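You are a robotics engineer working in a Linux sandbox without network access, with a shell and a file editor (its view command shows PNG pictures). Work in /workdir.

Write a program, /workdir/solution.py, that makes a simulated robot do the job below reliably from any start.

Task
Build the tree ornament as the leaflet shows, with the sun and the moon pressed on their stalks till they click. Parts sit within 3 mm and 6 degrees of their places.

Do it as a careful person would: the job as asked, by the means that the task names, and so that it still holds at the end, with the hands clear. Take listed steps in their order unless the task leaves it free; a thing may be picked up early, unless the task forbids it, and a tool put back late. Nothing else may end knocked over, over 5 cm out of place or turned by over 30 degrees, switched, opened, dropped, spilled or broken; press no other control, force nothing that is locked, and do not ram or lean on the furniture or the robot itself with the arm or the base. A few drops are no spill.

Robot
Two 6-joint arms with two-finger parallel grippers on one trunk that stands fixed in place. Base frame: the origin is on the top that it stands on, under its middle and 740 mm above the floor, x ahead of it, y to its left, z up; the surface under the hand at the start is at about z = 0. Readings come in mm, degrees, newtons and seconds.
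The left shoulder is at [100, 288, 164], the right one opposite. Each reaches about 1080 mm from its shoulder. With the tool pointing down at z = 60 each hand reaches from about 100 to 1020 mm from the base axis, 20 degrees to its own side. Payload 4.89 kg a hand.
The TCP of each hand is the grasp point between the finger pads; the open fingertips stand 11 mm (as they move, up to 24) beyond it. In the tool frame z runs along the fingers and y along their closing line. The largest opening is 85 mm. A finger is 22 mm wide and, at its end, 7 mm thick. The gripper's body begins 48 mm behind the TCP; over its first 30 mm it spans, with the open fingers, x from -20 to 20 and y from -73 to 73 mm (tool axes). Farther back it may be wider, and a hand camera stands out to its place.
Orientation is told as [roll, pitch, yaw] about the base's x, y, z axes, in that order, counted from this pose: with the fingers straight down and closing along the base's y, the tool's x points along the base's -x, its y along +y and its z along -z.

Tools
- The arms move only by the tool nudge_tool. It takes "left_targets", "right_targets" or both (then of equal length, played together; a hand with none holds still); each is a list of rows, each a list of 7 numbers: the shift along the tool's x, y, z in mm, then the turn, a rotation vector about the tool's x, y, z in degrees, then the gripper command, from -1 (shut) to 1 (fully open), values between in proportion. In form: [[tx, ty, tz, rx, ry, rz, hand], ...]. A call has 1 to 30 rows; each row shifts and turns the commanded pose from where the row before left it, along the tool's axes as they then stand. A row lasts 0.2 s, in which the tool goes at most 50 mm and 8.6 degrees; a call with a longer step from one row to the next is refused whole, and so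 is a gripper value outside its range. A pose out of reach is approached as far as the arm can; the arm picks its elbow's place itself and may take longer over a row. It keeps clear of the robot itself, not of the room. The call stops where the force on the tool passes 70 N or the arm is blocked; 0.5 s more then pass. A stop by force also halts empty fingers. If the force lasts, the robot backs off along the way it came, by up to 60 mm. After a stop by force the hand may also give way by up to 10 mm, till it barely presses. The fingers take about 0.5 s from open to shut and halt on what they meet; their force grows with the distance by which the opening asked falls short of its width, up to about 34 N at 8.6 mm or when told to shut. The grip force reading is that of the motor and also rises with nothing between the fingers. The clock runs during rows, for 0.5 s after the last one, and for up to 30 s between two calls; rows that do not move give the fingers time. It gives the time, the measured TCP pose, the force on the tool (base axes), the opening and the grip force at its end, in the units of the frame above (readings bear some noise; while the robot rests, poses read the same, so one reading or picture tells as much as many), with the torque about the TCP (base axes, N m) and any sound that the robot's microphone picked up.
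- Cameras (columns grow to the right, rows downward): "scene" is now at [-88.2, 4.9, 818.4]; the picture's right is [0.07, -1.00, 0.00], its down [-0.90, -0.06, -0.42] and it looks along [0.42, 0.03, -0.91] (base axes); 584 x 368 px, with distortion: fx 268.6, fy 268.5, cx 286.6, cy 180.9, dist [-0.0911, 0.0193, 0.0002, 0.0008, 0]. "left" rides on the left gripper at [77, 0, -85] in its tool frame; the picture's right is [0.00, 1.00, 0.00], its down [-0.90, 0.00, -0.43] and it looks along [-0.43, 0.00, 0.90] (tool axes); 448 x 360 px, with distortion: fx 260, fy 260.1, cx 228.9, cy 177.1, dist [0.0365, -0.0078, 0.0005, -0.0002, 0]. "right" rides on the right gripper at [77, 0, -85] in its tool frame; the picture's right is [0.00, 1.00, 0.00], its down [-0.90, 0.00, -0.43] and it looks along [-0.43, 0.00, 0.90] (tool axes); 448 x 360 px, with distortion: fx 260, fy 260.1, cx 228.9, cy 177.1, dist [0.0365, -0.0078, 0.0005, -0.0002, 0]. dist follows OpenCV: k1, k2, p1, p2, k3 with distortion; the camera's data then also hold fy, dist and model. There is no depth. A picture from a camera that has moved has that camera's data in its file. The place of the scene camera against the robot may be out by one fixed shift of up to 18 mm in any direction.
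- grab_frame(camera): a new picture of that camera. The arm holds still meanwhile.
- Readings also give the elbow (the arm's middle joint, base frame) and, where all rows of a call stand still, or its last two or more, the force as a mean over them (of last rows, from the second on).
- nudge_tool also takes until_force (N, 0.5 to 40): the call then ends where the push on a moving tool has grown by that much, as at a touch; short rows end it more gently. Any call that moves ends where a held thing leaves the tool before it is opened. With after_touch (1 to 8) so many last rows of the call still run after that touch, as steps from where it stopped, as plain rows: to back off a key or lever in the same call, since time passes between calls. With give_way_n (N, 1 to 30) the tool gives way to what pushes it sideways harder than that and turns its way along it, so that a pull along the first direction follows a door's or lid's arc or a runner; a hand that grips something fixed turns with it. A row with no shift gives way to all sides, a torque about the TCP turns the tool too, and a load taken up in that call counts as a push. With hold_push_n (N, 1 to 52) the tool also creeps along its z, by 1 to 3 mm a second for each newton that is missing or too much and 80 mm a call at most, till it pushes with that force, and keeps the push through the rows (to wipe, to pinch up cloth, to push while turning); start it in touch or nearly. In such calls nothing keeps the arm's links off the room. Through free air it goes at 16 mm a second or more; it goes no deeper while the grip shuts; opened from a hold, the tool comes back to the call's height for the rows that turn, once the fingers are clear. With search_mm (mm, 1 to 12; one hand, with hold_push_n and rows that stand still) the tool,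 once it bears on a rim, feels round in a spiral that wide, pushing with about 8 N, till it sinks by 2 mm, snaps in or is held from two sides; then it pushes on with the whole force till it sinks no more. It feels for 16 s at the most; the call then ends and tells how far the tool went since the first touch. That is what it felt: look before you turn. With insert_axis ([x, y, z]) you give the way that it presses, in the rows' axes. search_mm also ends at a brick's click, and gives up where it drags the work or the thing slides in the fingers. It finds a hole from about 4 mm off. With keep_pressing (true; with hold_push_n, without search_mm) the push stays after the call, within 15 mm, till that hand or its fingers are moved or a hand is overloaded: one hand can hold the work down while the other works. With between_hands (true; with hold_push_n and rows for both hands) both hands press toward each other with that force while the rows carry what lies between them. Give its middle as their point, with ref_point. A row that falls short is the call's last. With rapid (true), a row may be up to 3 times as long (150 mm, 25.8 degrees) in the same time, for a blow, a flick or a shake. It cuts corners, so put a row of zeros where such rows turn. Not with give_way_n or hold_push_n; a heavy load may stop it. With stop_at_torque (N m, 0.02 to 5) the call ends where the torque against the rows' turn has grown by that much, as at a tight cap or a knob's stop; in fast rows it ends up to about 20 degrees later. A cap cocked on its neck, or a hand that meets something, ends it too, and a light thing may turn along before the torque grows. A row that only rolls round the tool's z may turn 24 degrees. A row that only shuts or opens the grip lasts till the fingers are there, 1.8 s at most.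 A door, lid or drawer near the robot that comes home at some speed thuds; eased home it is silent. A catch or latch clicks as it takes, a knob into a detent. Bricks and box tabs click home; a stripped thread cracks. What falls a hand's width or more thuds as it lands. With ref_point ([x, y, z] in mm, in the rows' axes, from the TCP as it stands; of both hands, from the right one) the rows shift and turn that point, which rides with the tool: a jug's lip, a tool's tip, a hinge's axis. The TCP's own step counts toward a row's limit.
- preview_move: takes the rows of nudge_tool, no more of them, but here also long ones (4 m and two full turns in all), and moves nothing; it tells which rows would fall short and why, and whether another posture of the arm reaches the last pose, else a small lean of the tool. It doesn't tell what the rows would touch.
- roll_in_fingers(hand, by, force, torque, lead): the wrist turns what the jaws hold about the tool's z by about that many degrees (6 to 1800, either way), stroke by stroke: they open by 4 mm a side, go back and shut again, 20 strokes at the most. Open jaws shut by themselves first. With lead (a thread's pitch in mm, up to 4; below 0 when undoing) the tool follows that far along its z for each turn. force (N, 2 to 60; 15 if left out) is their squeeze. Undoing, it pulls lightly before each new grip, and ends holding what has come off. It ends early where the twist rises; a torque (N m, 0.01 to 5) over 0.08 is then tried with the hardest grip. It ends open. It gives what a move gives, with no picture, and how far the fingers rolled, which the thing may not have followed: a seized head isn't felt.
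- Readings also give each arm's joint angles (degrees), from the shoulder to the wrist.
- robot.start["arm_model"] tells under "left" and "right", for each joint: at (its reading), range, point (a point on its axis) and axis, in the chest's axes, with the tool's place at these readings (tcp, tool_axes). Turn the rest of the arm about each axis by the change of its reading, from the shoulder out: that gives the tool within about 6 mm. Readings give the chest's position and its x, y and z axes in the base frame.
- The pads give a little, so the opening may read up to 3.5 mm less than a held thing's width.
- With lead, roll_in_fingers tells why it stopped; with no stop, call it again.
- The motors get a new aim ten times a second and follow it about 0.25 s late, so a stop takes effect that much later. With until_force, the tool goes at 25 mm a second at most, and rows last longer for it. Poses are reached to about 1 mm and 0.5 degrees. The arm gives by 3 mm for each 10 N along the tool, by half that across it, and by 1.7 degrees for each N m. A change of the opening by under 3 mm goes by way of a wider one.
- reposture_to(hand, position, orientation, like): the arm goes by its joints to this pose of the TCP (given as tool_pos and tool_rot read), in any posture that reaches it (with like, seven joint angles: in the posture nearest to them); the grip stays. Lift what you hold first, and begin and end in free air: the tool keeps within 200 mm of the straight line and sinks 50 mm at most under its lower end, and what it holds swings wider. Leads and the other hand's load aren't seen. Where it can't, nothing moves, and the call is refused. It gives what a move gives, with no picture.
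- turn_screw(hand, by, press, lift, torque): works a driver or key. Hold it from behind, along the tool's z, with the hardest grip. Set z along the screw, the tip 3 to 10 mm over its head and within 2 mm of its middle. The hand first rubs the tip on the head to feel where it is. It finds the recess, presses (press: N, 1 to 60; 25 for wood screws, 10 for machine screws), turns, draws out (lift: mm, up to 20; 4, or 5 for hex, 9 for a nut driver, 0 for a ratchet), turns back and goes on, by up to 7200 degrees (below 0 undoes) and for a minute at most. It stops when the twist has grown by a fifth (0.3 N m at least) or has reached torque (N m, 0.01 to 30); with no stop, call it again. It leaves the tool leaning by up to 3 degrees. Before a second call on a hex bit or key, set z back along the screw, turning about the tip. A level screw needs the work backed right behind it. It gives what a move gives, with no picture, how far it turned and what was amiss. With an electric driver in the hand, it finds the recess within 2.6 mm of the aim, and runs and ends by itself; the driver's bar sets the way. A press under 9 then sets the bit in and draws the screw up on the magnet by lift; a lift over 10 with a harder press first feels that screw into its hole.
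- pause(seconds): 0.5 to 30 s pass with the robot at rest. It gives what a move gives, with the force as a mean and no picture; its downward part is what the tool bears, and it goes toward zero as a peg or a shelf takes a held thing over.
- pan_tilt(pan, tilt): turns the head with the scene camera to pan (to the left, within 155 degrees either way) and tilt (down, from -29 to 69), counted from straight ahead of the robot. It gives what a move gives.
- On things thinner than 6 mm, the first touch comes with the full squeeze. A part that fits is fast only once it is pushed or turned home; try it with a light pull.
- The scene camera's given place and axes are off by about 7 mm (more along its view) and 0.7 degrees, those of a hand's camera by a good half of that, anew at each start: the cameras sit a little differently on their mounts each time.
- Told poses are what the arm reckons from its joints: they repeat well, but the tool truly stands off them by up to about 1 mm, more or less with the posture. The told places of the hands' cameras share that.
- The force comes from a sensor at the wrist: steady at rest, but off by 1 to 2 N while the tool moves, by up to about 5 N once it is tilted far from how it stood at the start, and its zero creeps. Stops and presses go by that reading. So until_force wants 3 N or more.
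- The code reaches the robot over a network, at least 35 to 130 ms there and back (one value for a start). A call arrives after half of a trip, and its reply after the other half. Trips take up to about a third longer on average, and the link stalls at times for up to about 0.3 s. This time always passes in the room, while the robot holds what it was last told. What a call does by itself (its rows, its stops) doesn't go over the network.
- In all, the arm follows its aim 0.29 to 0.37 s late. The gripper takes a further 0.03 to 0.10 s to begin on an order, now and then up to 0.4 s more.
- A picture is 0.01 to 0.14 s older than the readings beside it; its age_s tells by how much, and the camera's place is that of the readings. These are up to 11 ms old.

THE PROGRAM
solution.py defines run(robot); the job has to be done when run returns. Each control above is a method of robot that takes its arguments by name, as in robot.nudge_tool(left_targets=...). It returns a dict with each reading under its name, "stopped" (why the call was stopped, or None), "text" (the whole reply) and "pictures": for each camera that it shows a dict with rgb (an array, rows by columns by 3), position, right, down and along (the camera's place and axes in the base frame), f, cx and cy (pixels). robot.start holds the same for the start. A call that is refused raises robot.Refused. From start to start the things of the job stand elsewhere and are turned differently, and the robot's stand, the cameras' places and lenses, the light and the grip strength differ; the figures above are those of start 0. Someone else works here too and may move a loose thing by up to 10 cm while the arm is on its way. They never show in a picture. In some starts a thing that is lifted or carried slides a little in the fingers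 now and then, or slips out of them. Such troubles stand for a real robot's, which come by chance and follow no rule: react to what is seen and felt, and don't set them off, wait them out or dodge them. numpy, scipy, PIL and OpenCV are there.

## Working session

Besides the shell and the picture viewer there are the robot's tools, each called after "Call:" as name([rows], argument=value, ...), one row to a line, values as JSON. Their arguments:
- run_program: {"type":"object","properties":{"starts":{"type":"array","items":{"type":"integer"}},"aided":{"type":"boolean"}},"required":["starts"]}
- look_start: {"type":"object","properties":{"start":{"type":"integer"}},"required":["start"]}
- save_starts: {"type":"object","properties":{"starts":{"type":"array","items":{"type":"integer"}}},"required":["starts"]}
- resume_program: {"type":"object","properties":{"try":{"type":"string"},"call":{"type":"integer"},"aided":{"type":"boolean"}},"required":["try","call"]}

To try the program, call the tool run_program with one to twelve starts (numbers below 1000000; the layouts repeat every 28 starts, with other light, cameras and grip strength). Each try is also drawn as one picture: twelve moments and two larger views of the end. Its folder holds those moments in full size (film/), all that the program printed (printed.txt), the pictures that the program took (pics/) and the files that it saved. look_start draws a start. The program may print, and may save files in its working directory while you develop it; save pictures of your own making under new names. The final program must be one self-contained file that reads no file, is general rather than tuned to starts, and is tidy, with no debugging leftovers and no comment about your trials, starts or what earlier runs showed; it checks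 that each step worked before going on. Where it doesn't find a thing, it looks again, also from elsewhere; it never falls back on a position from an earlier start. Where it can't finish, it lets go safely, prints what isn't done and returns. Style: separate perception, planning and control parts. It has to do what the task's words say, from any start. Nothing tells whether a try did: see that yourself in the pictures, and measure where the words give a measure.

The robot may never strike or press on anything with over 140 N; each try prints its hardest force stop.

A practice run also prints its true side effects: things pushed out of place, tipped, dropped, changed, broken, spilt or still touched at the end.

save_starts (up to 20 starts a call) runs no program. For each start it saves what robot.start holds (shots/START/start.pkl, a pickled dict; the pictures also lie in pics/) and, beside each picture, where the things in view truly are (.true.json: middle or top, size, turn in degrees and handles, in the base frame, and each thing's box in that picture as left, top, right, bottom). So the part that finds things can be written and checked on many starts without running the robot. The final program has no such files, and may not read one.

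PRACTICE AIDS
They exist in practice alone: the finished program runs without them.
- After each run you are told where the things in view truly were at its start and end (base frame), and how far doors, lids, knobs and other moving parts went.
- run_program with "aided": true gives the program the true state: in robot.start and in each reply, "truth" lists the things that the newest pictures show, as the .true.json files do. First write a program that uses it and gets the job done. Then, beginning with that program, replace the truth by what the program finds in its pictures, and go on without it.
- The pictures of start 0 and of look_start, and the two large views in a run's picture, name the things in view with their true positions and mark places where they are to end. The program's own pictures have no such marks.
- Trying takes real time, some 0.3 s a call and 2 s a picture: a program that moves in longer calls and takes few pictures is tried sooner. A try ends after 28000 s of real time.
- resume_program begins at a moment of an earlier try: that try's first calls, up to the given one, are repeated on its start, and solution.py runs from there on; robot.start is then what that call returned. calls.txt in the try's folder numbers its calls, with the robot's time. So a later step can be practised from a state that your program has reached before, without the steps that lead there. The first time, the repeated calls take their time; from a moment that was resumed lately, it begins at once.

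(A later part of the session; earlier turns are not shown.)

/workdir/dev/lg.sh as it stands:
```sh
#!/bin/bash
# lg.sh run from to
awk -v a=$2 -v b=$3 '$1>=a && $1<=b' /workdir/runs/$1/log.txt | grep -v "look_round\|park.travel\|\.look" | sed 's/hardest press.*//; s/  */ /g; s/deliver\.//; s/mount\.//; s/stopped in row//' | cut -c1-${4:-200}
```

Call:
run_program(starts=[0,1,6,11,12,13,18,26], aided=true)

```text
start 0: the program ran to its end; ended at 770 s after 430 calls; force stops 0; side effects: none; picture: runs/018_start0/film.png
truly, at the start (base frame, mm): tall wooden tree half middle [335.0, 230.0, 66.0], turned -90.0 degrees; green resin tree half middle [335.0, -190.0, 72.0], turned -90.0 degrees; short wooden tree half middle [145.0, 230.0, 53.0], turned -90.0 degrees; teal resin tree half middle [145.0, -190.0, 54.0], turned -90.0 degrees; tall wooden tree half middle [240.0, 230.0, 66.0], turned -90.0 degrees; green resin tree half middle [240.0, -190.0, 72.0], turned -90.0 degrees; long walnut stalk middle [195.0, -275.0, 86.0], turned -90.0 degrees; orange sun ball middle [343.0, 69.0, 31.0], turned 43.0 degrees; white moon ball middle [7.0, 129.0, 13.0], turned 49.0 degrees; ornament leaflet middle [498.0, 51.0, 133.0], turned -90.0 degrees; red t-shirt middle [517.0, 427.0, 31.0], its own corners (two of the hem, then the upper outer ends) [[595.0, 434.0, 1.0], [523.0, 424.0, 1.0], [466.0, 528.0, 1.0], [571.0, 352.0, 1.0]], the middle of its top edge [433.0, 451.0, 5.0], 20% lying open; blue ornament base middle [237.0, 20.0, 28.0], turned -90.0 degrees; ornament parts board middle [235.0, 20.0, 15.0], turned -90.0 degrees
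truly, at the end (base frame, mm): tall wooden tree half middle [217.0, 115.0, 77.0], turned -90.0 degrees; green resin tree half middle [218.0, -75.0, 98.0], turned 0.0 degrees; short wooden tree half middle [208.0, 20.0, 64.0], turned -90.0 degrees; teal resin tree half middle [238.0, 15.0, 43.0], turned 5.0 degrees; tall wooden tree half middle [218.0, -75.0, 77.0], turned -90.0 degrees; green resin tree half middle [217.0, 116.0, 98.0], turned 0.0 degrees; long walnut stalk middle [277.0, 68.0, 97.0], turned -30.0 degrees; short walnut stalk middle [277.0, -28.0, 77.0], turned 105.0 degrees; orange sun ball middle [277.0, 68.0, 178.0], turned 43.0 degrees; white moon ball middle [277.0, -28.0, 133.0], turned 79.0 degrees; red t-shirt middle [517.0, 427.0, 31.0], its own corners (two of the hem, then the upper outer ends) [[595.0, 434.0, 1.0], [523.0, 424.0, 1.0], [466.0, 528.0, 1.0], [571.0, 352.0, 1.0]], the middle of its top edge [433.0, 451.0, 5.0], 20% lying open; ornament leaflet middle [498.0, 51.0, 133.0], turned -90.0 degrees
Trying again: the short stalk slipped out of the fingers.
Trying again: the fingers did not shut on the short stalk.
Trying again: the fingers did not shut on the short stalk.
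Trying again: the short wooden half slipped out of the fingers.
Trying again: the right wooden half slipped out of the fingers.
Trying again: the teal resin half slipped out of the fingers.
Trying again: no hand can get at the teal resin half.
Trying again: no hand can get at the teal resin half.
Trying again: no hand can get at the teal resin half.
Trying again: no hand can get at the teal resin half.
FAILED the teal resin half could not be seated

start 1: the program ran to its end; ended at 1012 s after 544 calls; force stops 0; side effects: none; picture: runs/018_start1/film.png
truly, at the start (base frame, mm): tall wooden tree half middle [385.0, 230.0, 66.0], turned -90.0 degrees; green resin tree half middle [385.0, -190.0, 72.0], turned -90.0 degrees; short wooden tree half middle [195.0, 230.0, 53.0], turned -90.0 degrees; teal resin tree half middle [195.0, -190.0, 54.0], turned -90.0 degrees; tall wooden tree half middle [290.0, 230.0, 66.0], turned -90.0 degrees; green resin tree half middle [290.0, -190.0, 72.0], turned -90.0 degrees; long walnut stalk middle [245.0, -275.0, 86.0], turned -90.0 degrees; short walnut stalk middle [245.0, 315.0, 66.0], turned -90.0 degrees; orange sun ball middle [414.0, 145.0, 31.0], turned 101.0 degrees; white moon ball middle [323.0, 207.0, 27.0], turned -167.0 degrees; ornament leaflet middle [566.0, 47.0, 133.0], turned -89.0 degrees; red t-shirt middle [568.0, 427.0, 31.0], its own corners (two of the hem, then the upper outer ends) [[645.0, 434.0, 1.0], [573.0, 424.0, 1.0], [517.0, 528.0, 1.0], [622.0, 352.0, 1.0]], the middle of its top edge [483.0, 451.0, 5.0], 20% lying open; blue ornament base middle [287.0, 20.0, 28.0], turned -90.0 degrees; ornament parts board middle [285.0, 20.0, 15.0], turned -90.0 degrees
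truly, at the end (base frame, mm): tall wooden tree half middle [268.0, 115.0, 77.0], turned 90.0 degrees; green resin tree half middle [268.0, -74.0, 98.0], turned 0.0 degrees; short wooden tree half middle [229.0, 237.0, 40.0], turned 90.0 degrees; teal resin tree half middle [259.0, 22.0, 80.0], turned 0.0 degrees; tall wooden tree half middle [268.0, -75.0, 77.0], turned -90.0 degrees; green resin tree half middle [268.0, 115.0, 98.0], turned 0.0 degrees; long walnut stalk middle [327.0, 68.0, 97.0], turned -60.0 degrees; short walnut stalk middle [327.0, -28.0, 77.0], turned -122.0 degrees; orange sun ball middle [327.0, 68.0, 178.0], turned 86.0 degrees; white moon ball middle [327.0, -28.0, 133.0], turned 163.0 degrees; red t-shirt middle [568.0, 427.0, 31.0], its own corners (two of the hem, then the upper outer ends) [[645.0, 434.0, 1.0], [573.0, 424.0, 1.0], [517.0, 528.0, 1.0], [622.0, 352.0, 1.0]], the middle of its top edge [483.0, 451.0, 5.0], 20% lying open; ornament leaflet middle [566.0, 47.0, 133.0], turned -89.0 degrees
Trying again: the short stalk slipped out of the fingers.
Trying again: the short wooden half slipped out of the fingers.
Trying again: the right arm cannot reach.
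Trying again: the right arm cannot reach.
Trying again: the right arm cannot reach.
Trying again: the right arm cannot reach.
FAILED the short wooden half could not be seated
Trying again: the left wooden half slipped out of the fingers.
Trying again: the teal resin half slipped out of the fingers.

start 6: the program ran to its end; ended at 999 s after 537 calls; force stops 0; side effects: none; picture: runs/018_start6/film.png
truly, at the start (base frame, mm): tall wooden tree half middle [385.0, 180.0, 66.0], turned -90.0 degrees; green resin tree half middle [385.0, -240.0, 72.0], turned -90.0 degrees; short wooden tree half middle [195.0, 180.0, 53.0], turned -90.0 degrees; teal resin tree half middle [195.0, -240.0, 54.0], turned -90.0 degrees; tall wooden tree half middle [290.0, 180.0, 66.0], turned -90.0 degrees; green resin tree half middle [290.0, -240.0, 72.0], turned -90.0 degrees; long walnut stalk middle [245.0, -325.0, 86.0], turned -90.0 degrees; short walnut stalk middle [245.0, 265.0, 66.0], turned -90.0 degrees; orange sun ball middle [83.0, 77.0, 17.0], turned 95.0 degrees; white moon ball middle [404.0, 87.0, 27.0], turned 18.0 degrees; ornament leaflet middle [554.0, -65.0, 133.0], turned -87.0 degrees; red t-shirt middle [568.0, 377.0, 31.0], its own corners (two of the hem, then the upper outer ends) [[645.0, 384.0, 1.0], [573.0, 374.0, 1.0], [517.0, 478.0, 1.0], [622.0, 302.0, 1.0]], the middle of its top edge [483.0, 401.0, 5.0], 20% lying open; blue ornament base middle [287.0, -30.0, 28.0], turned -90.0 degrees; ornament parts board middle [285.0, -30.0, 15.0], turned -90.0 degrees
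truly, at the end (base frame, mm): tall wooden tree half middle [268.0, 65.0, 77.0], turned -90.0 degrees; green resin tree half middle [267.0, -125.0, 98.0], turned 0.0 degrees; short wooden tree half middle [259.0, -30.0, 64.0], turned -90.0 degrees; teal resin tree half middle [259.0, -30.0, 80.0], turned 0.0 degrees; tall wooden tree half middle [267.0, -125.0, 77.0], turned -90.0 degrees; green resin tree half middle [268.0, 65.0, 98.0], turned -180.0 degrees; long walnut stalk middle [328.0, 18.0, 97.0], turned -31.0 degrees; short walnut stalk middle [327.0, -78.0, 77.0], turned -118.0 degrees; orange sun ball middle [328.0, 18.0, 178.0], turned 109.0 degrees; white moon ball middle [327.0, -78.0, 133.0], turned 144.0 degrees; red t-shirt middle [568.0, 377.0, 31.0], its own corners (two of the hem, then the upper outer ends) [[645.0, 384.0, 1.0], [573.0, 374.0, 1.0], [517.0, 478.0, 1.0], [622.0, 302.0, 1.0]], the middle of its top edge [483.0, 401.0, 5.0], 20% lying open; ornament leaflet middle [554.0, -65.0, 133.0], turned -87.0 degrees
Trying again: the long stalk slipped out of the fingers.
Trying again: no hand can get at the long stalk.
Trying again: no hand can get at the long stalk.
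Trying again: the moon slipped out of the fingers.
Trying again: the moon has to be taken another way.
Trying again: the moon has to be taken another way.
Trying again: the moon has to be taken another way.
Trying again: the left resin half slipped out of the fingers.

start 11: the program ran to its end; ended at 163 s after 105 calls; force stops 0; side effects: none; picture: runs/018_start11/film.png
truly, at the start (base frame, mm): tall wooden tree half middle [435.0, 180.0, 66.0], turned -90.0 degrees; green resin tree half middle [435.0, -240.0, 72.0], turned -90.0 degrees; short wooden tree half middle [245.0, 180.0, 53.0], turned -90.0 degrees; teal resin tree half middle [245.0, -240.0, 54.0], turned -90.0 degrees; tall wooden tree half middle [340.0, 180.0, 66.0], turned -90.0 degrees; green resin tree half middle [340.0, -240.0, 72.0], turned -90.0 degrees; long walnut stalk middle [295.0, -325.0, 86.0], turned -90.0 degrees; short walnut stalk middle [295.0, 265.0, 66.0], turned -90.0 degrees; orange sun ball middle [162.0, 189.0, 17.0], turned -126.0 degrees; white moon ball middle [196.0, -270.0, 27.0], turned 79.0 degrees; ornament leaflet middle [608.0, -62.0, 133.0], turned -92.0 degrees; red t-shirt middle [618.0, 377.0, 31.0], its own corners (two of the hem, then the upper outer ends) [[695.0, 384.0, 1.0], [623.0, 374.0, 1.0], [567.0, 478.0, 1.0], [672.0, 302.0, 1.0]], the middle of its top edge [533.0, 401.0, 5.0], 20% lying open; blue ornament base middle [337.0, -30.0, 28.0], turned -90.0 degrees; ornament parts board middle [335.0, -30.0, 15.0], turned -90.0 degrees
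truly, at the end (base frame, mm): tall wooden tree half middle [435.0, 180.0, 66.0], turned -90.0 degrees; green resin tree half middle [435.0, -240.0, 72.0], turned -90.0 degrees; short wooden tree half middle [245.0, 180.0, 53.0], turned -90.0 degrees; teal resin tree half middle [245.0, -240.0, 54.0], turned -90.0 degrees; tall wooden tree half middle [340.0, 180.0, 66.0], turned -90.0 degrees; green resin tree half middle [340.0, -240.0, 72.0], turned -90.0 degrees; long walnut stalk middle [295.0, -325.0, 86.0], turned -101.0 degrees; short walnut stalk middle [377.0, -78.0, 77.0], turned -120.0 degrees; orange sun ball middle [162.0, 189.0, 17.0], turned -126.0 degrees; white moon ball middle [196.0, -270.0, 27.0], turned 79.0 degrees; red t-shirt middle [618.0, 377.0, 31.0], its own corners (two of the hem, then the upper outer ends) [[695.0, 384.0, 1.0], [623.0, 374.0, 1.0], [567.0, 478.0, 1.0], [672.0, 302.0, 1.0]], the middle of its top edge [533.0, 401.0, 5.0], 20% lying open; ornament leaflet middle [608.0, -62.0, 133.0], turned -92.0 degrees
Trying again: the long stalk slipped out of the fingers.
Trying again: no hand can get at the long stalk.
Trying again: no hand can get at the long stalk.
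Trying again: no hand can get at the long stalk.
Trying again: no hand can get at the long stalk.
FAILED the long stalk could not be seated

start 12: the program ran to its end; ended at 848 s after 494 calls; force stops 0; side effects: none; picture: runs/018_start12/film.png
truly, at the start (base frame, mm): tall wooden tree half middle [385.0, 180.0, 66.0], turned -90.0 degrees; green resin tree half middle [385.0, -240.0, 72.0], turned -90.0 degrees; short wooden tree half middle [195.0, 180.0, 53.0], turned -90.0 degrees; teal resin tree half middle [195.0, -240.0, 54.0], turned -90.0 degrees; tall wooden tree half middle [290.0, 180.0, 66.0], turned -90.0 degrees; green resin tree half middle [290.0, -240.0, 72.0], turned -90.0 degrees; long walnut stalk middle [245.0, -325.0, 86.0], turned -90.0 degrees; short walnut stalk middle [245.0, 265.0, 66.0], turned -90.0 degrees; white moon ball middle [392.0, -40.0, 27.0], turned -171.0 degrees; ornament leaflet middle [559.0, -70.0, 133.0], turned -92.0 degrees; red t-shirt middle [568.0, 377.0, 31.0], its own corners (two of the hem, then the upper outer ends) [[645.0, 384.0, 1.0], [573.0, 374.0, 1.0], [517.0, 478.0, 1.0], [622.0, 302.0, 1.0]], the middle of its top edge [483.0, 401.0, 5.0], 20% lying open; blue ornament base middle [287.0, -30.0, 28.0], turned -90.0 degrees; ornament parts board middle [285.0, -30.0, 15.0], turned -90.0 degrees
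truly, at the end (base frame, mm): tall wooden tree half middle [267.0, 65.0, 77.0], turned -90.0 degrees; green resin tree half middle [266.0, -125.0, 98.0], turned 180.0 degrees; short wooden tree half middle [259.0, -30.0, 64.0], turned -90.0 degrees; teal resin tree half middle [259.0, -30.0, 80.0], turned 0.0 degrees; tall wooden tree half middle [266.0, -125.0, 77.0], turned -90.0 degrees; green resin tree half middle [266.0, 65.0, 98.0], turned 0.0 degrees; long walnut stalk middle [327.0, 18.0, 97.0], turned -33.0 degrees; short walnut stalk middle [327.0, -78.0, 77.0], turned -120.0 degrees; orange sun ball middle [327.0, 18.0, 178.0], turned 85.0 degrees; white moon ball middle [327.0, -78.0, 133.0], turned -171.0 degrees; red t-shirt middle [568.0, 377.0, 31.0], its own corners (two of the hem, then the upper outer ends) [[645.0, 384.0, 1.0], [573.0, 374.0, 1.0], [517.0, 478.0, 1.0], [622.0, 302.0, 1.0]], the middle of its top edge [483.0, 401.0, 5.0], 20% lying open; ornament leaflet middle [559.0, -70.0, 133.0], turned -92.0 degrees
Trying again: the long stalk slipped out of the fingers.
Trying again: no hand can get at the long stalk.
Trying again: the short wooden half slipped out of the fingers.
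Trying again: the right resin half slipped out of the fingers.

start 13: the program ran to its end; ended at 232 s after 129 calls; force stops 0; side effects: none; picture: runs/018_start13/film.png
truly, at the start (base frame, mm): tall wooden tree half middle [385.0, 180.0, 66.0], turned -90.0 degrees; green resin tree half middle [385.0, -240.0, 72.0], turned -90.0 degrees; short wooden tree half middle [195.0, 180.0, 53.0], turned -90.0 degrees; teal resin tree half middle [195.0, -240.0, 54.0], turned -90.0 degrees; tall wooden tree half middle [290.0, 180.0, 66.0], turned -90.0 degrees; green resin tree half middle [290.0, -240.0, 72.0], turned -90.0 degrees; long walnut stalk middle [245.0, -325.0, 86.0], turned -90.0 degrees; short walnut stalk middle [245.0, 265.0, 66.0], turned -90.0 degrees; orange sun ball middle [339.0, 225.0, 31.0], turned -43.0 degrees; white moon ball middle [240.0, 191.0, 27.0], turned 136.0 degrees; ornament leaflet middle [571.0, -1.0, 133.0], turned -89.0 degrees; red t-shirt middle [568.0, 377.0, 31.0], its own corners (two of the hem, then the upper outer ends) [[645.0, 384.0, 1.0], [573.0, 374.0, 1.0], [517.0, 478.0, 1.0], [622.0, 302.0, 1.0]], the middle of its top edge [483.0, 401.0, 5.0], 20% lying open; blue ornament base middle [287.0, -30.0, 28.0], turned -90.0 degrees; ornament parts board middle [285.0, -30.0, 15.0], turned -90.0 degrees
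truly, at the end (base frame, mm): tall wooden tree half middle [385.0, 180.0, 66.0], turned -90.0 degrees; green resin tree half middle [385.0, -240.0, 72.0], turned -90.0 degrees; short wooden tree half middle [195.0, 180.0, 53.0], turned -90.0 degrees; teal resin tree half middle [195.0, -240.0, 54.0], turned -90.0 degrees; tall wooden tree half middle [290.0, 180.0, 66.0], turned -90.0 degrees; green resin tree half middle [290.0, -240.0, 72.0], turned -90.0 degrees; long walnut stalk middle [373.0, -87.0, 22.0], turned -15.0 degrees; short walnut stalk middle [327.0, -78.0, 77.0], turned -120.0 degrees; orange sun ball middle [339.0, 225.0, 31.0], turned -43.0 degrees; white moon ball middle [240.0, 191.0, 27.0], turned 136.0 degrees; red t-shirt middle [568.0, 377.0, 31.0], its own corners (two of the hem, then the upper outer ends) [[645.0, 384.0, 1.0], [573.0, 374.0, 1.0], [517.0, 478.0, 1.0], [622.0, 302.0, 1.0]], the middle of its top edge [483.0, 401.0, 5.0], 20% lying open
Trying again: the long stalk slipped out of the fingers.
Trying again: the fingers did not shut on the long stalk.
Trying again: the fingers did not shut on the long stalk.
Trying again: the fingers did not shut on the long stalk.
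Trying again: the fingers did not shut on the long stalk.
FAILED the long stalk could not be seated

start 18: the program ran to its end; ended at 971 s after 548 calls; force stops 0; side effects: none; picture: runs/018_start18/film.png
truly, at the start (base frame, mm): tall wooden tree half middle [385.0, 230.0, 66.0], turned -90.0 degrees; green resin tree half middle [385.0, -190.0, 72.0], turned -90.0 degrees; short wooden tree half middle [195.0, 230.0, 53.0], turned -90.0 degrees; teal resin tree half middle [195.0, -190.0, 54.0], turned -90.0 degrees; tall wooden tree half middle [290.0, 230.0, 66.0], turned -90.0 degrees; green resin tree half middle [290.0, -190.0, 72.0], turned -90.0 degrees; long walnut stalk middle [245.0, -275.0, 86.0], turned -90.0 degrees; short walnut stalk middle [245.0, 315.0, 66.0], turned -90.0 degrees; orange sun ball middle [402.0, 59.0, 31.0], turned -60.0 degrees; white moon ball middle [101.0, 189.0, 13.0], turned -38.0 degrees; ornament leaflet middle [563.0, 54.0, 133.0], turned -85.0 degrees; red t-shirt middle [568.0, 427.0, 31.0], its own corners (two of the hem, then the upper outer ends) [[645.0, 434.0, 1.0], [573.0, 424.0, 1.0], [517.0, 528.0, 1.0], [622.0, 352.0, 1.0]], the middle of its top edge [483.0, 451.0, 5.0], 20% lying open; blue ornament base middle [287.0, 20.0, 28.0], turned -90.0 degrees; ornament parts board middle [285.0, 20.0, 15.0], turned -90.0 degrees
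truly, at the end (base frame, mm): tall wooden tree half middle [267.0, 115.0, 77.0], turned -90.0 degrees; green resin tree half middle [267.0, -75.0, 98.0], turned 0.0 degrees; short wooden tree half middle [258.0, 20.0, 64.0], turned -90.0 degrees; teal resin tree half middle [258.0, 20.0, 80.0], turned 1.0 degrees; tall wooden tree half middle [267.0, -75.0, 77.0], turned -90.0 degrees; green resin tree half middle [266.0, 115.0, 98.0], turned 0.0 degrees; long walnut stalk middle [327.0, 68.0, 97.0], turned -60.0 degrees; short walnut stalk middle [327.0, -28.0, 77.0], turned -135.0 degrees; orange sun ball middle [327.0, 68.0, 178.0], turned -60.0 degrees; white moon ball middle [409.0, -88.0, 28.0], turned -133.0 degrees; red t-shirt middle [568.0, 427.0, 31.0], its own corners (two of the hem, then the upper outer ends) [[645.0, 434.0, 1.0], [573.0, 424.0, 1.0], [517.0, 528.0, 1.0], [622.0, 352.0, 1.0]], the middle of its top edge [483.0, 451.0, 5.0], 20% lying open; ornament leaflet middle [563.0, 54.0, 133.0], turned -85.0 degrees
Trying again: the short stalk slipped out of the fingers.
Trying again: the moon slipped out of the fingers.
Trying again: the moon has to be taken another way.
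Trying again: the moon has to be taken another way.
Trying again: the moon has to be taken another way.
Trying again: the moon has to be taken another way.
FAILED the moon could not be seated
Trying again: the right resin half slipped out of the fingers.

start 26: the program ran to its end; ended at 1007 s after 532 calls; force stops 0; side effects: none; picture: runs/018_start26/film.png
truly, at the start (base frame, mm): tall wooden tree half middle [335.0, 230.0, 66.0], turned -90.0 degrees; green resin tree half middle [335.0, -190.0, 72.0], turned -90.0 degrees; short wooden tree half middle [145.0, 230.0, 53.0], turned -90.0 degrees; teal resin tree half middle [145.0, -190.0, 54.0], turned -90.0 degrees; tall wooden tree half middle [240.0, 230.0, 66.0], turned -90.0 degrees; green resin tree half middle [240.0, -190.0, 72.0], turned -90.0 degrees; long walnut stalk middle [195.0, -275.0, 86.0], turned -90.0 degrees; orange sun ball middle [93.0, -141.0, 31.0], turned 65.0 degrees; white moon ball middle [62.0, 197.0, 13.0], turned -91.0 degrees; ornament leaflet middle [502.0, 18.0, 133.0], turned -88.0 degrees; red t-shirt middle [518.0, 427.0, 31.0], its own corners (two of the hem, then the upper outer ends) [[595.0, 434.0, 1.0], [523.0, 424.0, 1.0], [467.0, 528.0, 1.0], [572.0, 352.0, 1.0]], the middle of its top edge [433.0, 451.0, 5.0], 20% lying open; blue ornament base middle [237.0, 20.0, 28.0], turned -90.0 degrees
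truly, at the end (base frame, mm): tall wooden tree half middle [219.0, 120.0, 77.0], turned 89.0 degrees; green resin tree half middle [215.0, -70.0, 98.0], turned -1.0 degrees; short wooden tree half middle [209.0, 27.0, 64.0], turned -91.0 degrees; teal resin tree half middle [209.0, 28.0, 80.0], turned 4.0 degrees; tall wooden tree half middle [215.0, -70.0, 77.0], turned 89.0 degrees; green resin tree half middle [252.0, 27.0, 63.0], turned -57.0 degrees; long walnut stalk middle [274.0, 74.0, 97.0], turned -43.0 degrees; short walnut stalk middle [276.0, -24.0, 77.0], turned -125.0 degrees; orange sun ball middle [269.0, 76.0, 178.0], turned -109.0 degrees; white moon ball middle [276.0, -24.0, 133.0], turned -78.0 degrees; red t-shirt middle [518.0, 427.0, 31.0], its own corners (two of the hem, then the upper outer ends) [[595.0, 434.0, 1.0], [523.0, 424.0, 1.0], [467.0, 528.0, 1.0], [572.0, 352.0, 1.0]], the middle of its top edge [433.0, 451.0, 5.0], 20% lying open
Trying again: the short stalk slipped out of the fingers.
Trying again: the sun slipped out of the fingers.
Trying again: the sun has to be taken another way.
Trying again: the short wooden half slipped out of the fingers.
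Trying again: the right wooden half did not go into its seat.
Trying again: the left wooden half did not go into its seat.
Trying again: the left wooden half slipped out of the fingers.
Trying again: the fingers did not shut on the left wooden half.
Trying again: the fingers did not shut on the left wooden half.
Trying again: the left resin half slipped out of the fingers.
Trying again: no hand can get at the left resin half.
Trying again: no hand can get at the left resin half.
Trying again: no hand can get at the left resin half.
Trying again: no hand can get at the left resin half.
FAILED the left resin half could not be seated
```

```bash
cd /workdir; python dev/sum.py 018 | sed 's/slipped out of the fingers/SLIP/g' | cut -c1-1100
```

```text
018_start0 430 770s CPU 61 FAIL F12 43:short stalk SLIP. 61:err(short stalk [-0.2  3.8  2.1]) 67:fingers did not shut on the short stalk. 73:err(short stalk [-0.8  3.6  1.7]) 79:fingers did not shut on the short stalk. 85:fit(SHORT_STALK 0.36) 104:search 216:short wooden half SLIP. 265:right wooden half SLIP. 341:teal resin half SLIP. 362:Trying again: no hand can get at the teal resin half. 368:Trying again: no hand can get at the teal resin half. 374:Trying again: no hand can get at the teal resin half. 380:Trying again: no hand can get at the teal resin half. 380:FAILED the teal resin half could not be seated
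018_start1 544 1012s CPU 91 FAIL F8 43:short stalk SLIP. 97:search 181:short wooden half SLIP. 207:OUT OF REACH 207:right arm cannot reach. 222:OUT OF REACH 222:right arm cannot reach. 237:OUT OF REACH 237:right arm cannot reach. 252:OUT OF REACH 252:right arm cannot reach. 252:FAILED the short wooden half could not be seated 270:search 292:left wooden half SLIP. 310:err(left wooden half [ 1.6  1.4 -1.3]) 322:err(left wooden half [-0.4 -1.  -3.1]) 364:teal resin half SLIP. 384:fit(TEAL_RESIN 0.33) 384:fit(TEAL_RESIN 0.38) 391:fit(TEAL_RESIN 0.14) 391:fit(TEAL_RESIN 0.39) 397:fit(TEAL_RESIN 0.22)
018_start6 537 999s CPU 76 FAIL F7 67:long stalk SLIP. 85:fit(LONG_STALK 0.28) 85:fit(LONG_STALK 0.11) 85:fit(LONG_STALK 0.16) 85:fit(LONG_STALK 0.14) 91:fit(LONG_STALK 0.11) 91:fit(LONG_STALK 0.10) 91:fit(LONG_STALK 0.13) 91:fit(LONG_STALK 0.14) 97:fit(LONG_STALK 0.34) 97:fit(LONG_STALK 0.35) 97:fit(LONG_STALK 0.41) 97:fit(LONG_STALK 0.33) 116:fit(LONG_STALK 0.19) 116:fit(LONG_STALK 0.26) 116:fit(LONG_STALK 0.19) 116:fit(LONG_STALK 0.13) 122:fit(LONG_STALK 0.26) 122:fit(LONG_STALK 0.22) 122:fit(LONG_STALK 0.32) 122:fit(LONG_STALK 0.44) 128:fit(LONG_STALK 0.16)
018_start11 105 163s CPU 19 FAIL F2 67:long stalk SLIP. 86:err(long stalk [-1.4  0.7 -9.8]) 86:Trying again: no hand can get at the long stalk. 92:err(long stalk [ -1.3  -0.1 -10.2]) 92:Trying again: no hand can get at the long stalk. 98:err(long stalk [ -1.5   0.1 -10.3]) 98:Trying again: no hand can get at the long stalk. 104:err(long stalk [ -1.6   0.1 -10. ]) 104:Trying again: no hand can get at the long stalk. 104:FAILED the long stalk could not be seated
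018_start12 494 848s CPU 73 FAIL F4 67:long stalk SLIP. 85:fit(LONG_STALK 0.17) 85:fit(LONG_STALK 0.10) 85:fit(LONG_STALK 0.11) 85:fit(LONG_STALK 0.20) 91:fit(LONG_STALK 0.14) 91:fit(LONG_STALK 0.12) 91:fit(LONG_STALK 0.21) 91:fit(LONG_STALK 0.09) 97:fit(LONG_STALK 0.14) 97:fit(LONG_STALK 0.17) 97:fit(LONG_STALK 0.32) 97:fit(LONG_STALK 0.12) 116:fit(LONG_STALK 0.27) 116:fit(LONG_STALK 0.30) 116:fit(LONG_STALK 0.28) 116:fit(LONG_STALK 0.20) 122:fit(LONG_STALK 0.26) 122:fit(LONG_STALK 0.32) 122:fit(LONG_STALK 0.25) 122:fit(LONG_STALK 0.33) 128:fit(LONG_STALK 0.16)
018_start13 129 232s CPU 21 FAIL F8 53:err(short stalk [ 1.2  1.1 -0.6]) 68:long stalk SLIP. 86:err(long stalk [ 2.9 -1.4 -0.9]) 92:fingers did not shut on the long stalk. 98:fit(LONG_STALK 0.54) 98:err(long stalk [ 2.7 -1.3 -1.9]) 104:fingers did not shut on the long stalk. 110:err(long stalk [ 3.5 -1.1  0.1]) 116:fingers did not shut on the long stalk. 122:fit(LONG_STALK 0.54) 122:err(long stalk [ 0.4 -8.1  0.3]) 128:fingers did not shut on the long stalk. 128:FAILED the long stalk could not be seated
018_start18 548 971s CPU 68 FAIL F4 42:short stalk SLIP. 60:fit(SHORT_STALK 0.25) 60:fit(SHORT_STALK 0.26) 60:fit(SHORT_STALK 0.32) 60:fit(SHORT_STALK 0.18) 66:fit(SHORT_STALK 0.41) 66:fit(SHORT_STALK 0.34) 66:fit(SHORT_STALK 0.33) 66:fit(SHORT_STALK 0.36) 72:fit(SHORT_STALK 0.20) 72:fit(SHORT_STALK 0.14) 72:fit(SHORT_STALK 0.11) 72:fit(SHORT_STALK 0.32) 90:fit(SHORT_STALK 0.18) 90:fit(SHORT_STALK 0.16) 90:fit(SHORT_STALK 0.31) 90:fit(SHORT_STALK 0.26) 153:fit(MOON 0.17) 177:fit(MOON 0.20) 189:fit(MOON 0.32) 207:fit(MOON 0.07) 244:moon SLIP.
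018_start26 532 1007s CPU 69 FAIL F10 42:short stalk SLIP. 49:LEANT 49:BLOCKED 50:LEANT 93:fit(LONG_STALK 0.15) 163:LEFT THE 163:sun SLIP. 177:err(sun [-2.3 -0.7  1.4]) 190:fit(SUN 0.56) 195:sun has to be taken another way. 207:err(sun [-0.9 -3.2  0.2]) 241:fit(SHORT_WOOD 0.43) 241:err(short wooden half [-1.7 -0.2  0. ]) 249:short wooden half SLIP. 291:fit(TALL_WOOD 0.52) 291:err(right wooden half [-2.3 -1.6 -0.3]) 302:search 303:right wooden half did not go into its seat. 317:search 331:fit(TALL_WOOD 0.49) 331:fit(TALL_WOOD 0.56) 336:slide(left wooden half [-0.6 -1.3 12.8] draw_back.line)
```

```bash
cd /workdir; dev/lg.sh 018_start13 86 92 170; echo; awk '$1>=42 && $1<=52' runs/018_start26/log.txt | sed 's/  */ /g' | cut -c1-330; echo; awk '$1==207' runs/018_start1/log.txt | sed 's/  */ /g' | cut -c1-420
```

```text
86 149s FIT LONG_STALK [21, 22] agree 0.69 moved [-0.2 0.6 -3.8] [ 0.6 -1.1 -2.1]
86 149s FIT LONG_STALK [21, 22] agree 0.63 moved [7.7 2.6 6.9] [ 5.6 4.4 -2.8]
86 149s SEEN long stalk [372.9 -87.4 21.1] tilt 89.4 ERR [ 2.9 -1.4 -0.9] ttilt 90
87 152s r pick.take.travel [406.3 -94.1 100.1] F [-0.3 1.5 0.9] op 20.0 0.1 
88 154s r pick.take.line [387.8 -91.1 57.9] F [-0.2 1.6 0.7] op 20.0 0.1 
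89 156s r pick.take.line [383.3 -88.2 46.2] F [-0.3 1.2 0.9] op 20.0 0.0 
90 157s r pick.take.shut_on [384.5 -88.2 49. ] F [0.5 0.7 7.8] op 0.0 31.6 
91 159s r take.shut_on.release [384.6 -88.2 49.2] F [-0.3 1.4 0.4] op 20.0 0.0 
92 161s r take.draw_back.line [399.6 -93.4 86.7] F [-0.5 1.6 0.2] op 20.0 0.1 
92 161s PRINT Trying again: the fingers did not shut on the long stalk.

42 72s l follow.draw_back.line [195.7 313.8 172.3] F [ 0.1 -0.7 -0.3] op 0.0 18.6 
42 72s PRINT Trying again: the short stalk slipped out of the fingers.
43 74s l look_round.look.travel [234.9 274.7 243.9] F [-0.2 -0.3 -0.4] op 0.0 18.8 
44 75s l whereabouts.look_round.look [234.9 274.8 243.8] F [-0.5 -0.3 -0.4] op 84.8 0.1 
46 78s l look_round.look.travel [168.5 266.4 243.9] F [0.3 0.2 0.2] op 84.8 0.0 
47 79s l whereabouts.look_round.look [168.6 266.5 243.8] F [0.3 0.1 0. ] op 84.8 0.0 
49 82s l look_round.look.travel [259.4 392.6 196.7] F [ 0.8 -1.3 -0.5] op 84.8 0.1 the left upper arm leant on something, up to 76 N hardest press of base, trunk or arm so far: 40 N stops so far: 1 stopped in row 11 the arm was blocked (upper arm on something outside)
50 85s l look_round.look.travel [179.6 224.5 244.2] F [-0.1 0.7 -0.2] op 84.8 0.0 the left upper arm leant on something, up to 10 N hardest press of base, trunk or arm so far: 40 N stops so far: 1
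51 86s l whereabouts.look_round.look [179.7 224.5 244.1] F [-0.3 0.4 0. ] op 84.8 0.1 hardest press of base, trunk or arm so far: 40 N stops so far: 1

207 361s r pick.take.travel [230.4 242.8 154.3] F [-0.9 -0.5 -0.5] op 13.7 0.1 right hand out of reach, approached as far as the arm can: row 16 (row 16: the arm would meet the other arm; short by 1.0 mm and 6.0 degrees)
207 361s PRINT Trying again: the right arm cannot reach.
```

```bash
cd /workdir && dev/lg.sh 018_start1 197 208 170; grep -n "^ *207\|^ *206\|^ *201" runs/018_start1/calls.txt | cut -c1-300; grep -h "would meet" runs/*/log.txt | sed 's/.*out of reach//' | cut -c30-160 | sort | uniq -c; dev/lg.sh 018_start18 244 340 150 | grep "SOCKET\|SEEN\|PRINT\|shut_on\|release"
```

```text
199 344s FIT SHORT_WOOD [47, 48] agree 0.66 moved [-1.4 0.9 0.7] [-0.4 -2.5 -1.2]
199 344s SEEN short wooden half [229.5 237.5 39.4] tilt 101.3 ERR [ 0.5 0.5 -0.6] ttilt 101
206 357s FIT SHORT_WOOD [49, 50] agree 0.74 moved [-0.6 -0.6 0.4] [ 0. -0. -0.1]
206 357s SEEN short wooden half [229.1 236.8 39.8] tilt 101.3 ERR [ 0.1 -0.2 -0.2] ttilt 101
207 361s r pick.take.travel [230.4 242.8 154.3] F [-0.9 -0.5 -0.5] op 13.7 0.1 right hand out of reach, approached as far as the arm can: row 16 (row 16: the arm would me
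207 361s PRINT Trying again: the right arm cannot reach.
201:201 352.2 s nudge_tool
206:206 357.2 s grab_frame
207:207 361.4 s nudge_tool
      1  would fall short: row 1, 2, 3 (row 1: the arm would meet the other arm; short by 50.0 mm and 9.0 de
      1  would fall short: row 1, 2, 3, 4 (row 1: the arm would meet the other arm; short by 69.0 mm and 8.0
      1 m can: row 16 (row 16: the arm would meet the other arm; short by 1.0 mm and 6.0 degrees)
      4 m can: row 2 (row 2: the arm would meet the robot's body; short by 3.0 mm and 0.0 degrees)
      2 m can: row 2 (row 2: the arm would meet the robot's body; short by 4.0 mm and 0.0 degrees)
      7 m can: row 3 (row 3: the arm would meet the robot's body; short by 3.0 mm and 0.0 degrees)
      4 m can: row 3 (row 3: the arm would meet the robot's body; short by 4.0 mm and 0.0 degrees)
      2 m can: row 4 (row 4: the arm would meet the robot's body; short by 3.0 mm and 0.0 degrees)
      3 m can: row 6 (row 6: the arm would meet the other arm; short by 6.0 mm and 8.0 degrees)
      2 ould fall short: row 2 (row 2: the arm would meet the robot's body; short by 18.0 mm and 0.0 degree
      2 ould fall short: row 2 (row 2: the arm would meet the robot's body; short by 26.0 mm and 0.0 degree
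      1 ould fall short: row 3 (row 3: the arm would meet the robot's body; short by 115.0 mm and 0.0 degre
      1 ould fall short: row 3 (row 3: the arm would meet the robot's body; short by 18.0 mm and 0.0 degree
      1 would fall short: row 1, 2, 3 (row 1: the arm would meet the other arm; short by 51.0 mm and 6.0 de
      1 would fall short: row 1, 2, 3, 4 (row 1: the arm would meet the other arm; short by 51.0 mm and 0.0
244 397s PRINT Trying again: the moon slipped out of the fingers.
258 422s SEEN moon [ 37.1 130.9 14.6] tilt 0.0 ERR [-0.9 0.9 0.6] ttilt 73
258 422s SOCKET None
263 430s l pick.take.shut_on [ 37.2 130.6 30.3] F [ 0.2 -0.7 0.2] op 27.5 38.4 
271 445s SEEN moon [330.5 40.2 380.4] tilt 71.7 ERR [-1.5 0.2 0.4] ttilt 88
271 445s SOCKET 90
274 459s l set_down.lower_and_release.line [400.1 125.6 42.4] F [-0.7 -0.7 1.4] op 27.5 38.7 moon [404.1 118.8 28.2] tilt 46.0 ERR [ 0.1 -0.2 0.2] tti
275 460s l set_down.lower_and_release.release [400.1 125.6 42.4] F [-0.8 -0.6 0.8] op 36.3 0.0 
276 462s l lower_and_release.draw_back.line [400. 125.7 87. ] F [-0.8 -0.5 0.4] op 36.3 0.1 
276 462s PRINT Trying again: the moon has to be taken another way.
288 482s SEEN moon [416.2 96.9 29.1] tilt 0.0 ERR [-0.8 0.9 2.1] ttilt 160
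288 482s SOCKET 160
293 491s l pick.take.shut_on [417.6 89.9 44.7] F [ 0.5 -0.9 -0.2] op 27.3 37.9 
296 501s l set_down.lower_and_release.line [409.8 -69.9 41.8] F [-1.3 1.9 1.5] op 27.3 38.3 moon [403.9 -80.7 27.6] tilt 101.7 ERR [-0.1 0.3 0.6] ttil
297 502s l set_down.lower_and_release.release [409.7 -69.9 41.8] F [-1.1 2.3 0.7] op 35.9 0.1 
298 504s l lower_and_release.draw_back.line [409.6 -69.9 86.3] F [-0.9 2.1 -0.3] op 35.9 0.1 
298 504s PRINT Trying again: the moon has to be taken another way.
311 530s SEEN moon [404.7 -80.6 27.5] tilt 101.7 ERR [-0.3 0.4 0.5] ttilt 101
311 530s SOCKET 105
316 537s r pick.take.shut_on [409.1 -87. 44.9] F [ 0.9 -0.9 0.3] op 27.3 38.8 
319 548s r set_down.lower_and_release.line [411.4 -87.2 44.3] F [ 0.1 -0.7 0.7] op 27.3 38.9 moon [403.8 -78.9 29. ] tilt 57.1 ERR [-1.2 0.1 -0. ] tti
320 550s r set_down.lower_and_release.release [411.4 -87.2 44.3] F [ 0.2 -0.7 0.2] op 35.9 0.1 
321 552s r lower_and_release.draw_back.line [411.2 -87. 89.4] F [-0.6 -0.3 -0.2] op 35.9 0.0 
321 552s PRINT Trying again: the moon has to be taken another way.
334 575s SEEN moon [400.5 -70.5 28.4] tilt 0.0 ERR [-0.5 -1.5 1.4] ttilt 97
334 575s SOCKET 101
339 584s r pick.take.shut_on [402.8 -59.7 44.1] F [1.3 1. 2.2] op 27.3 39.3 
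```

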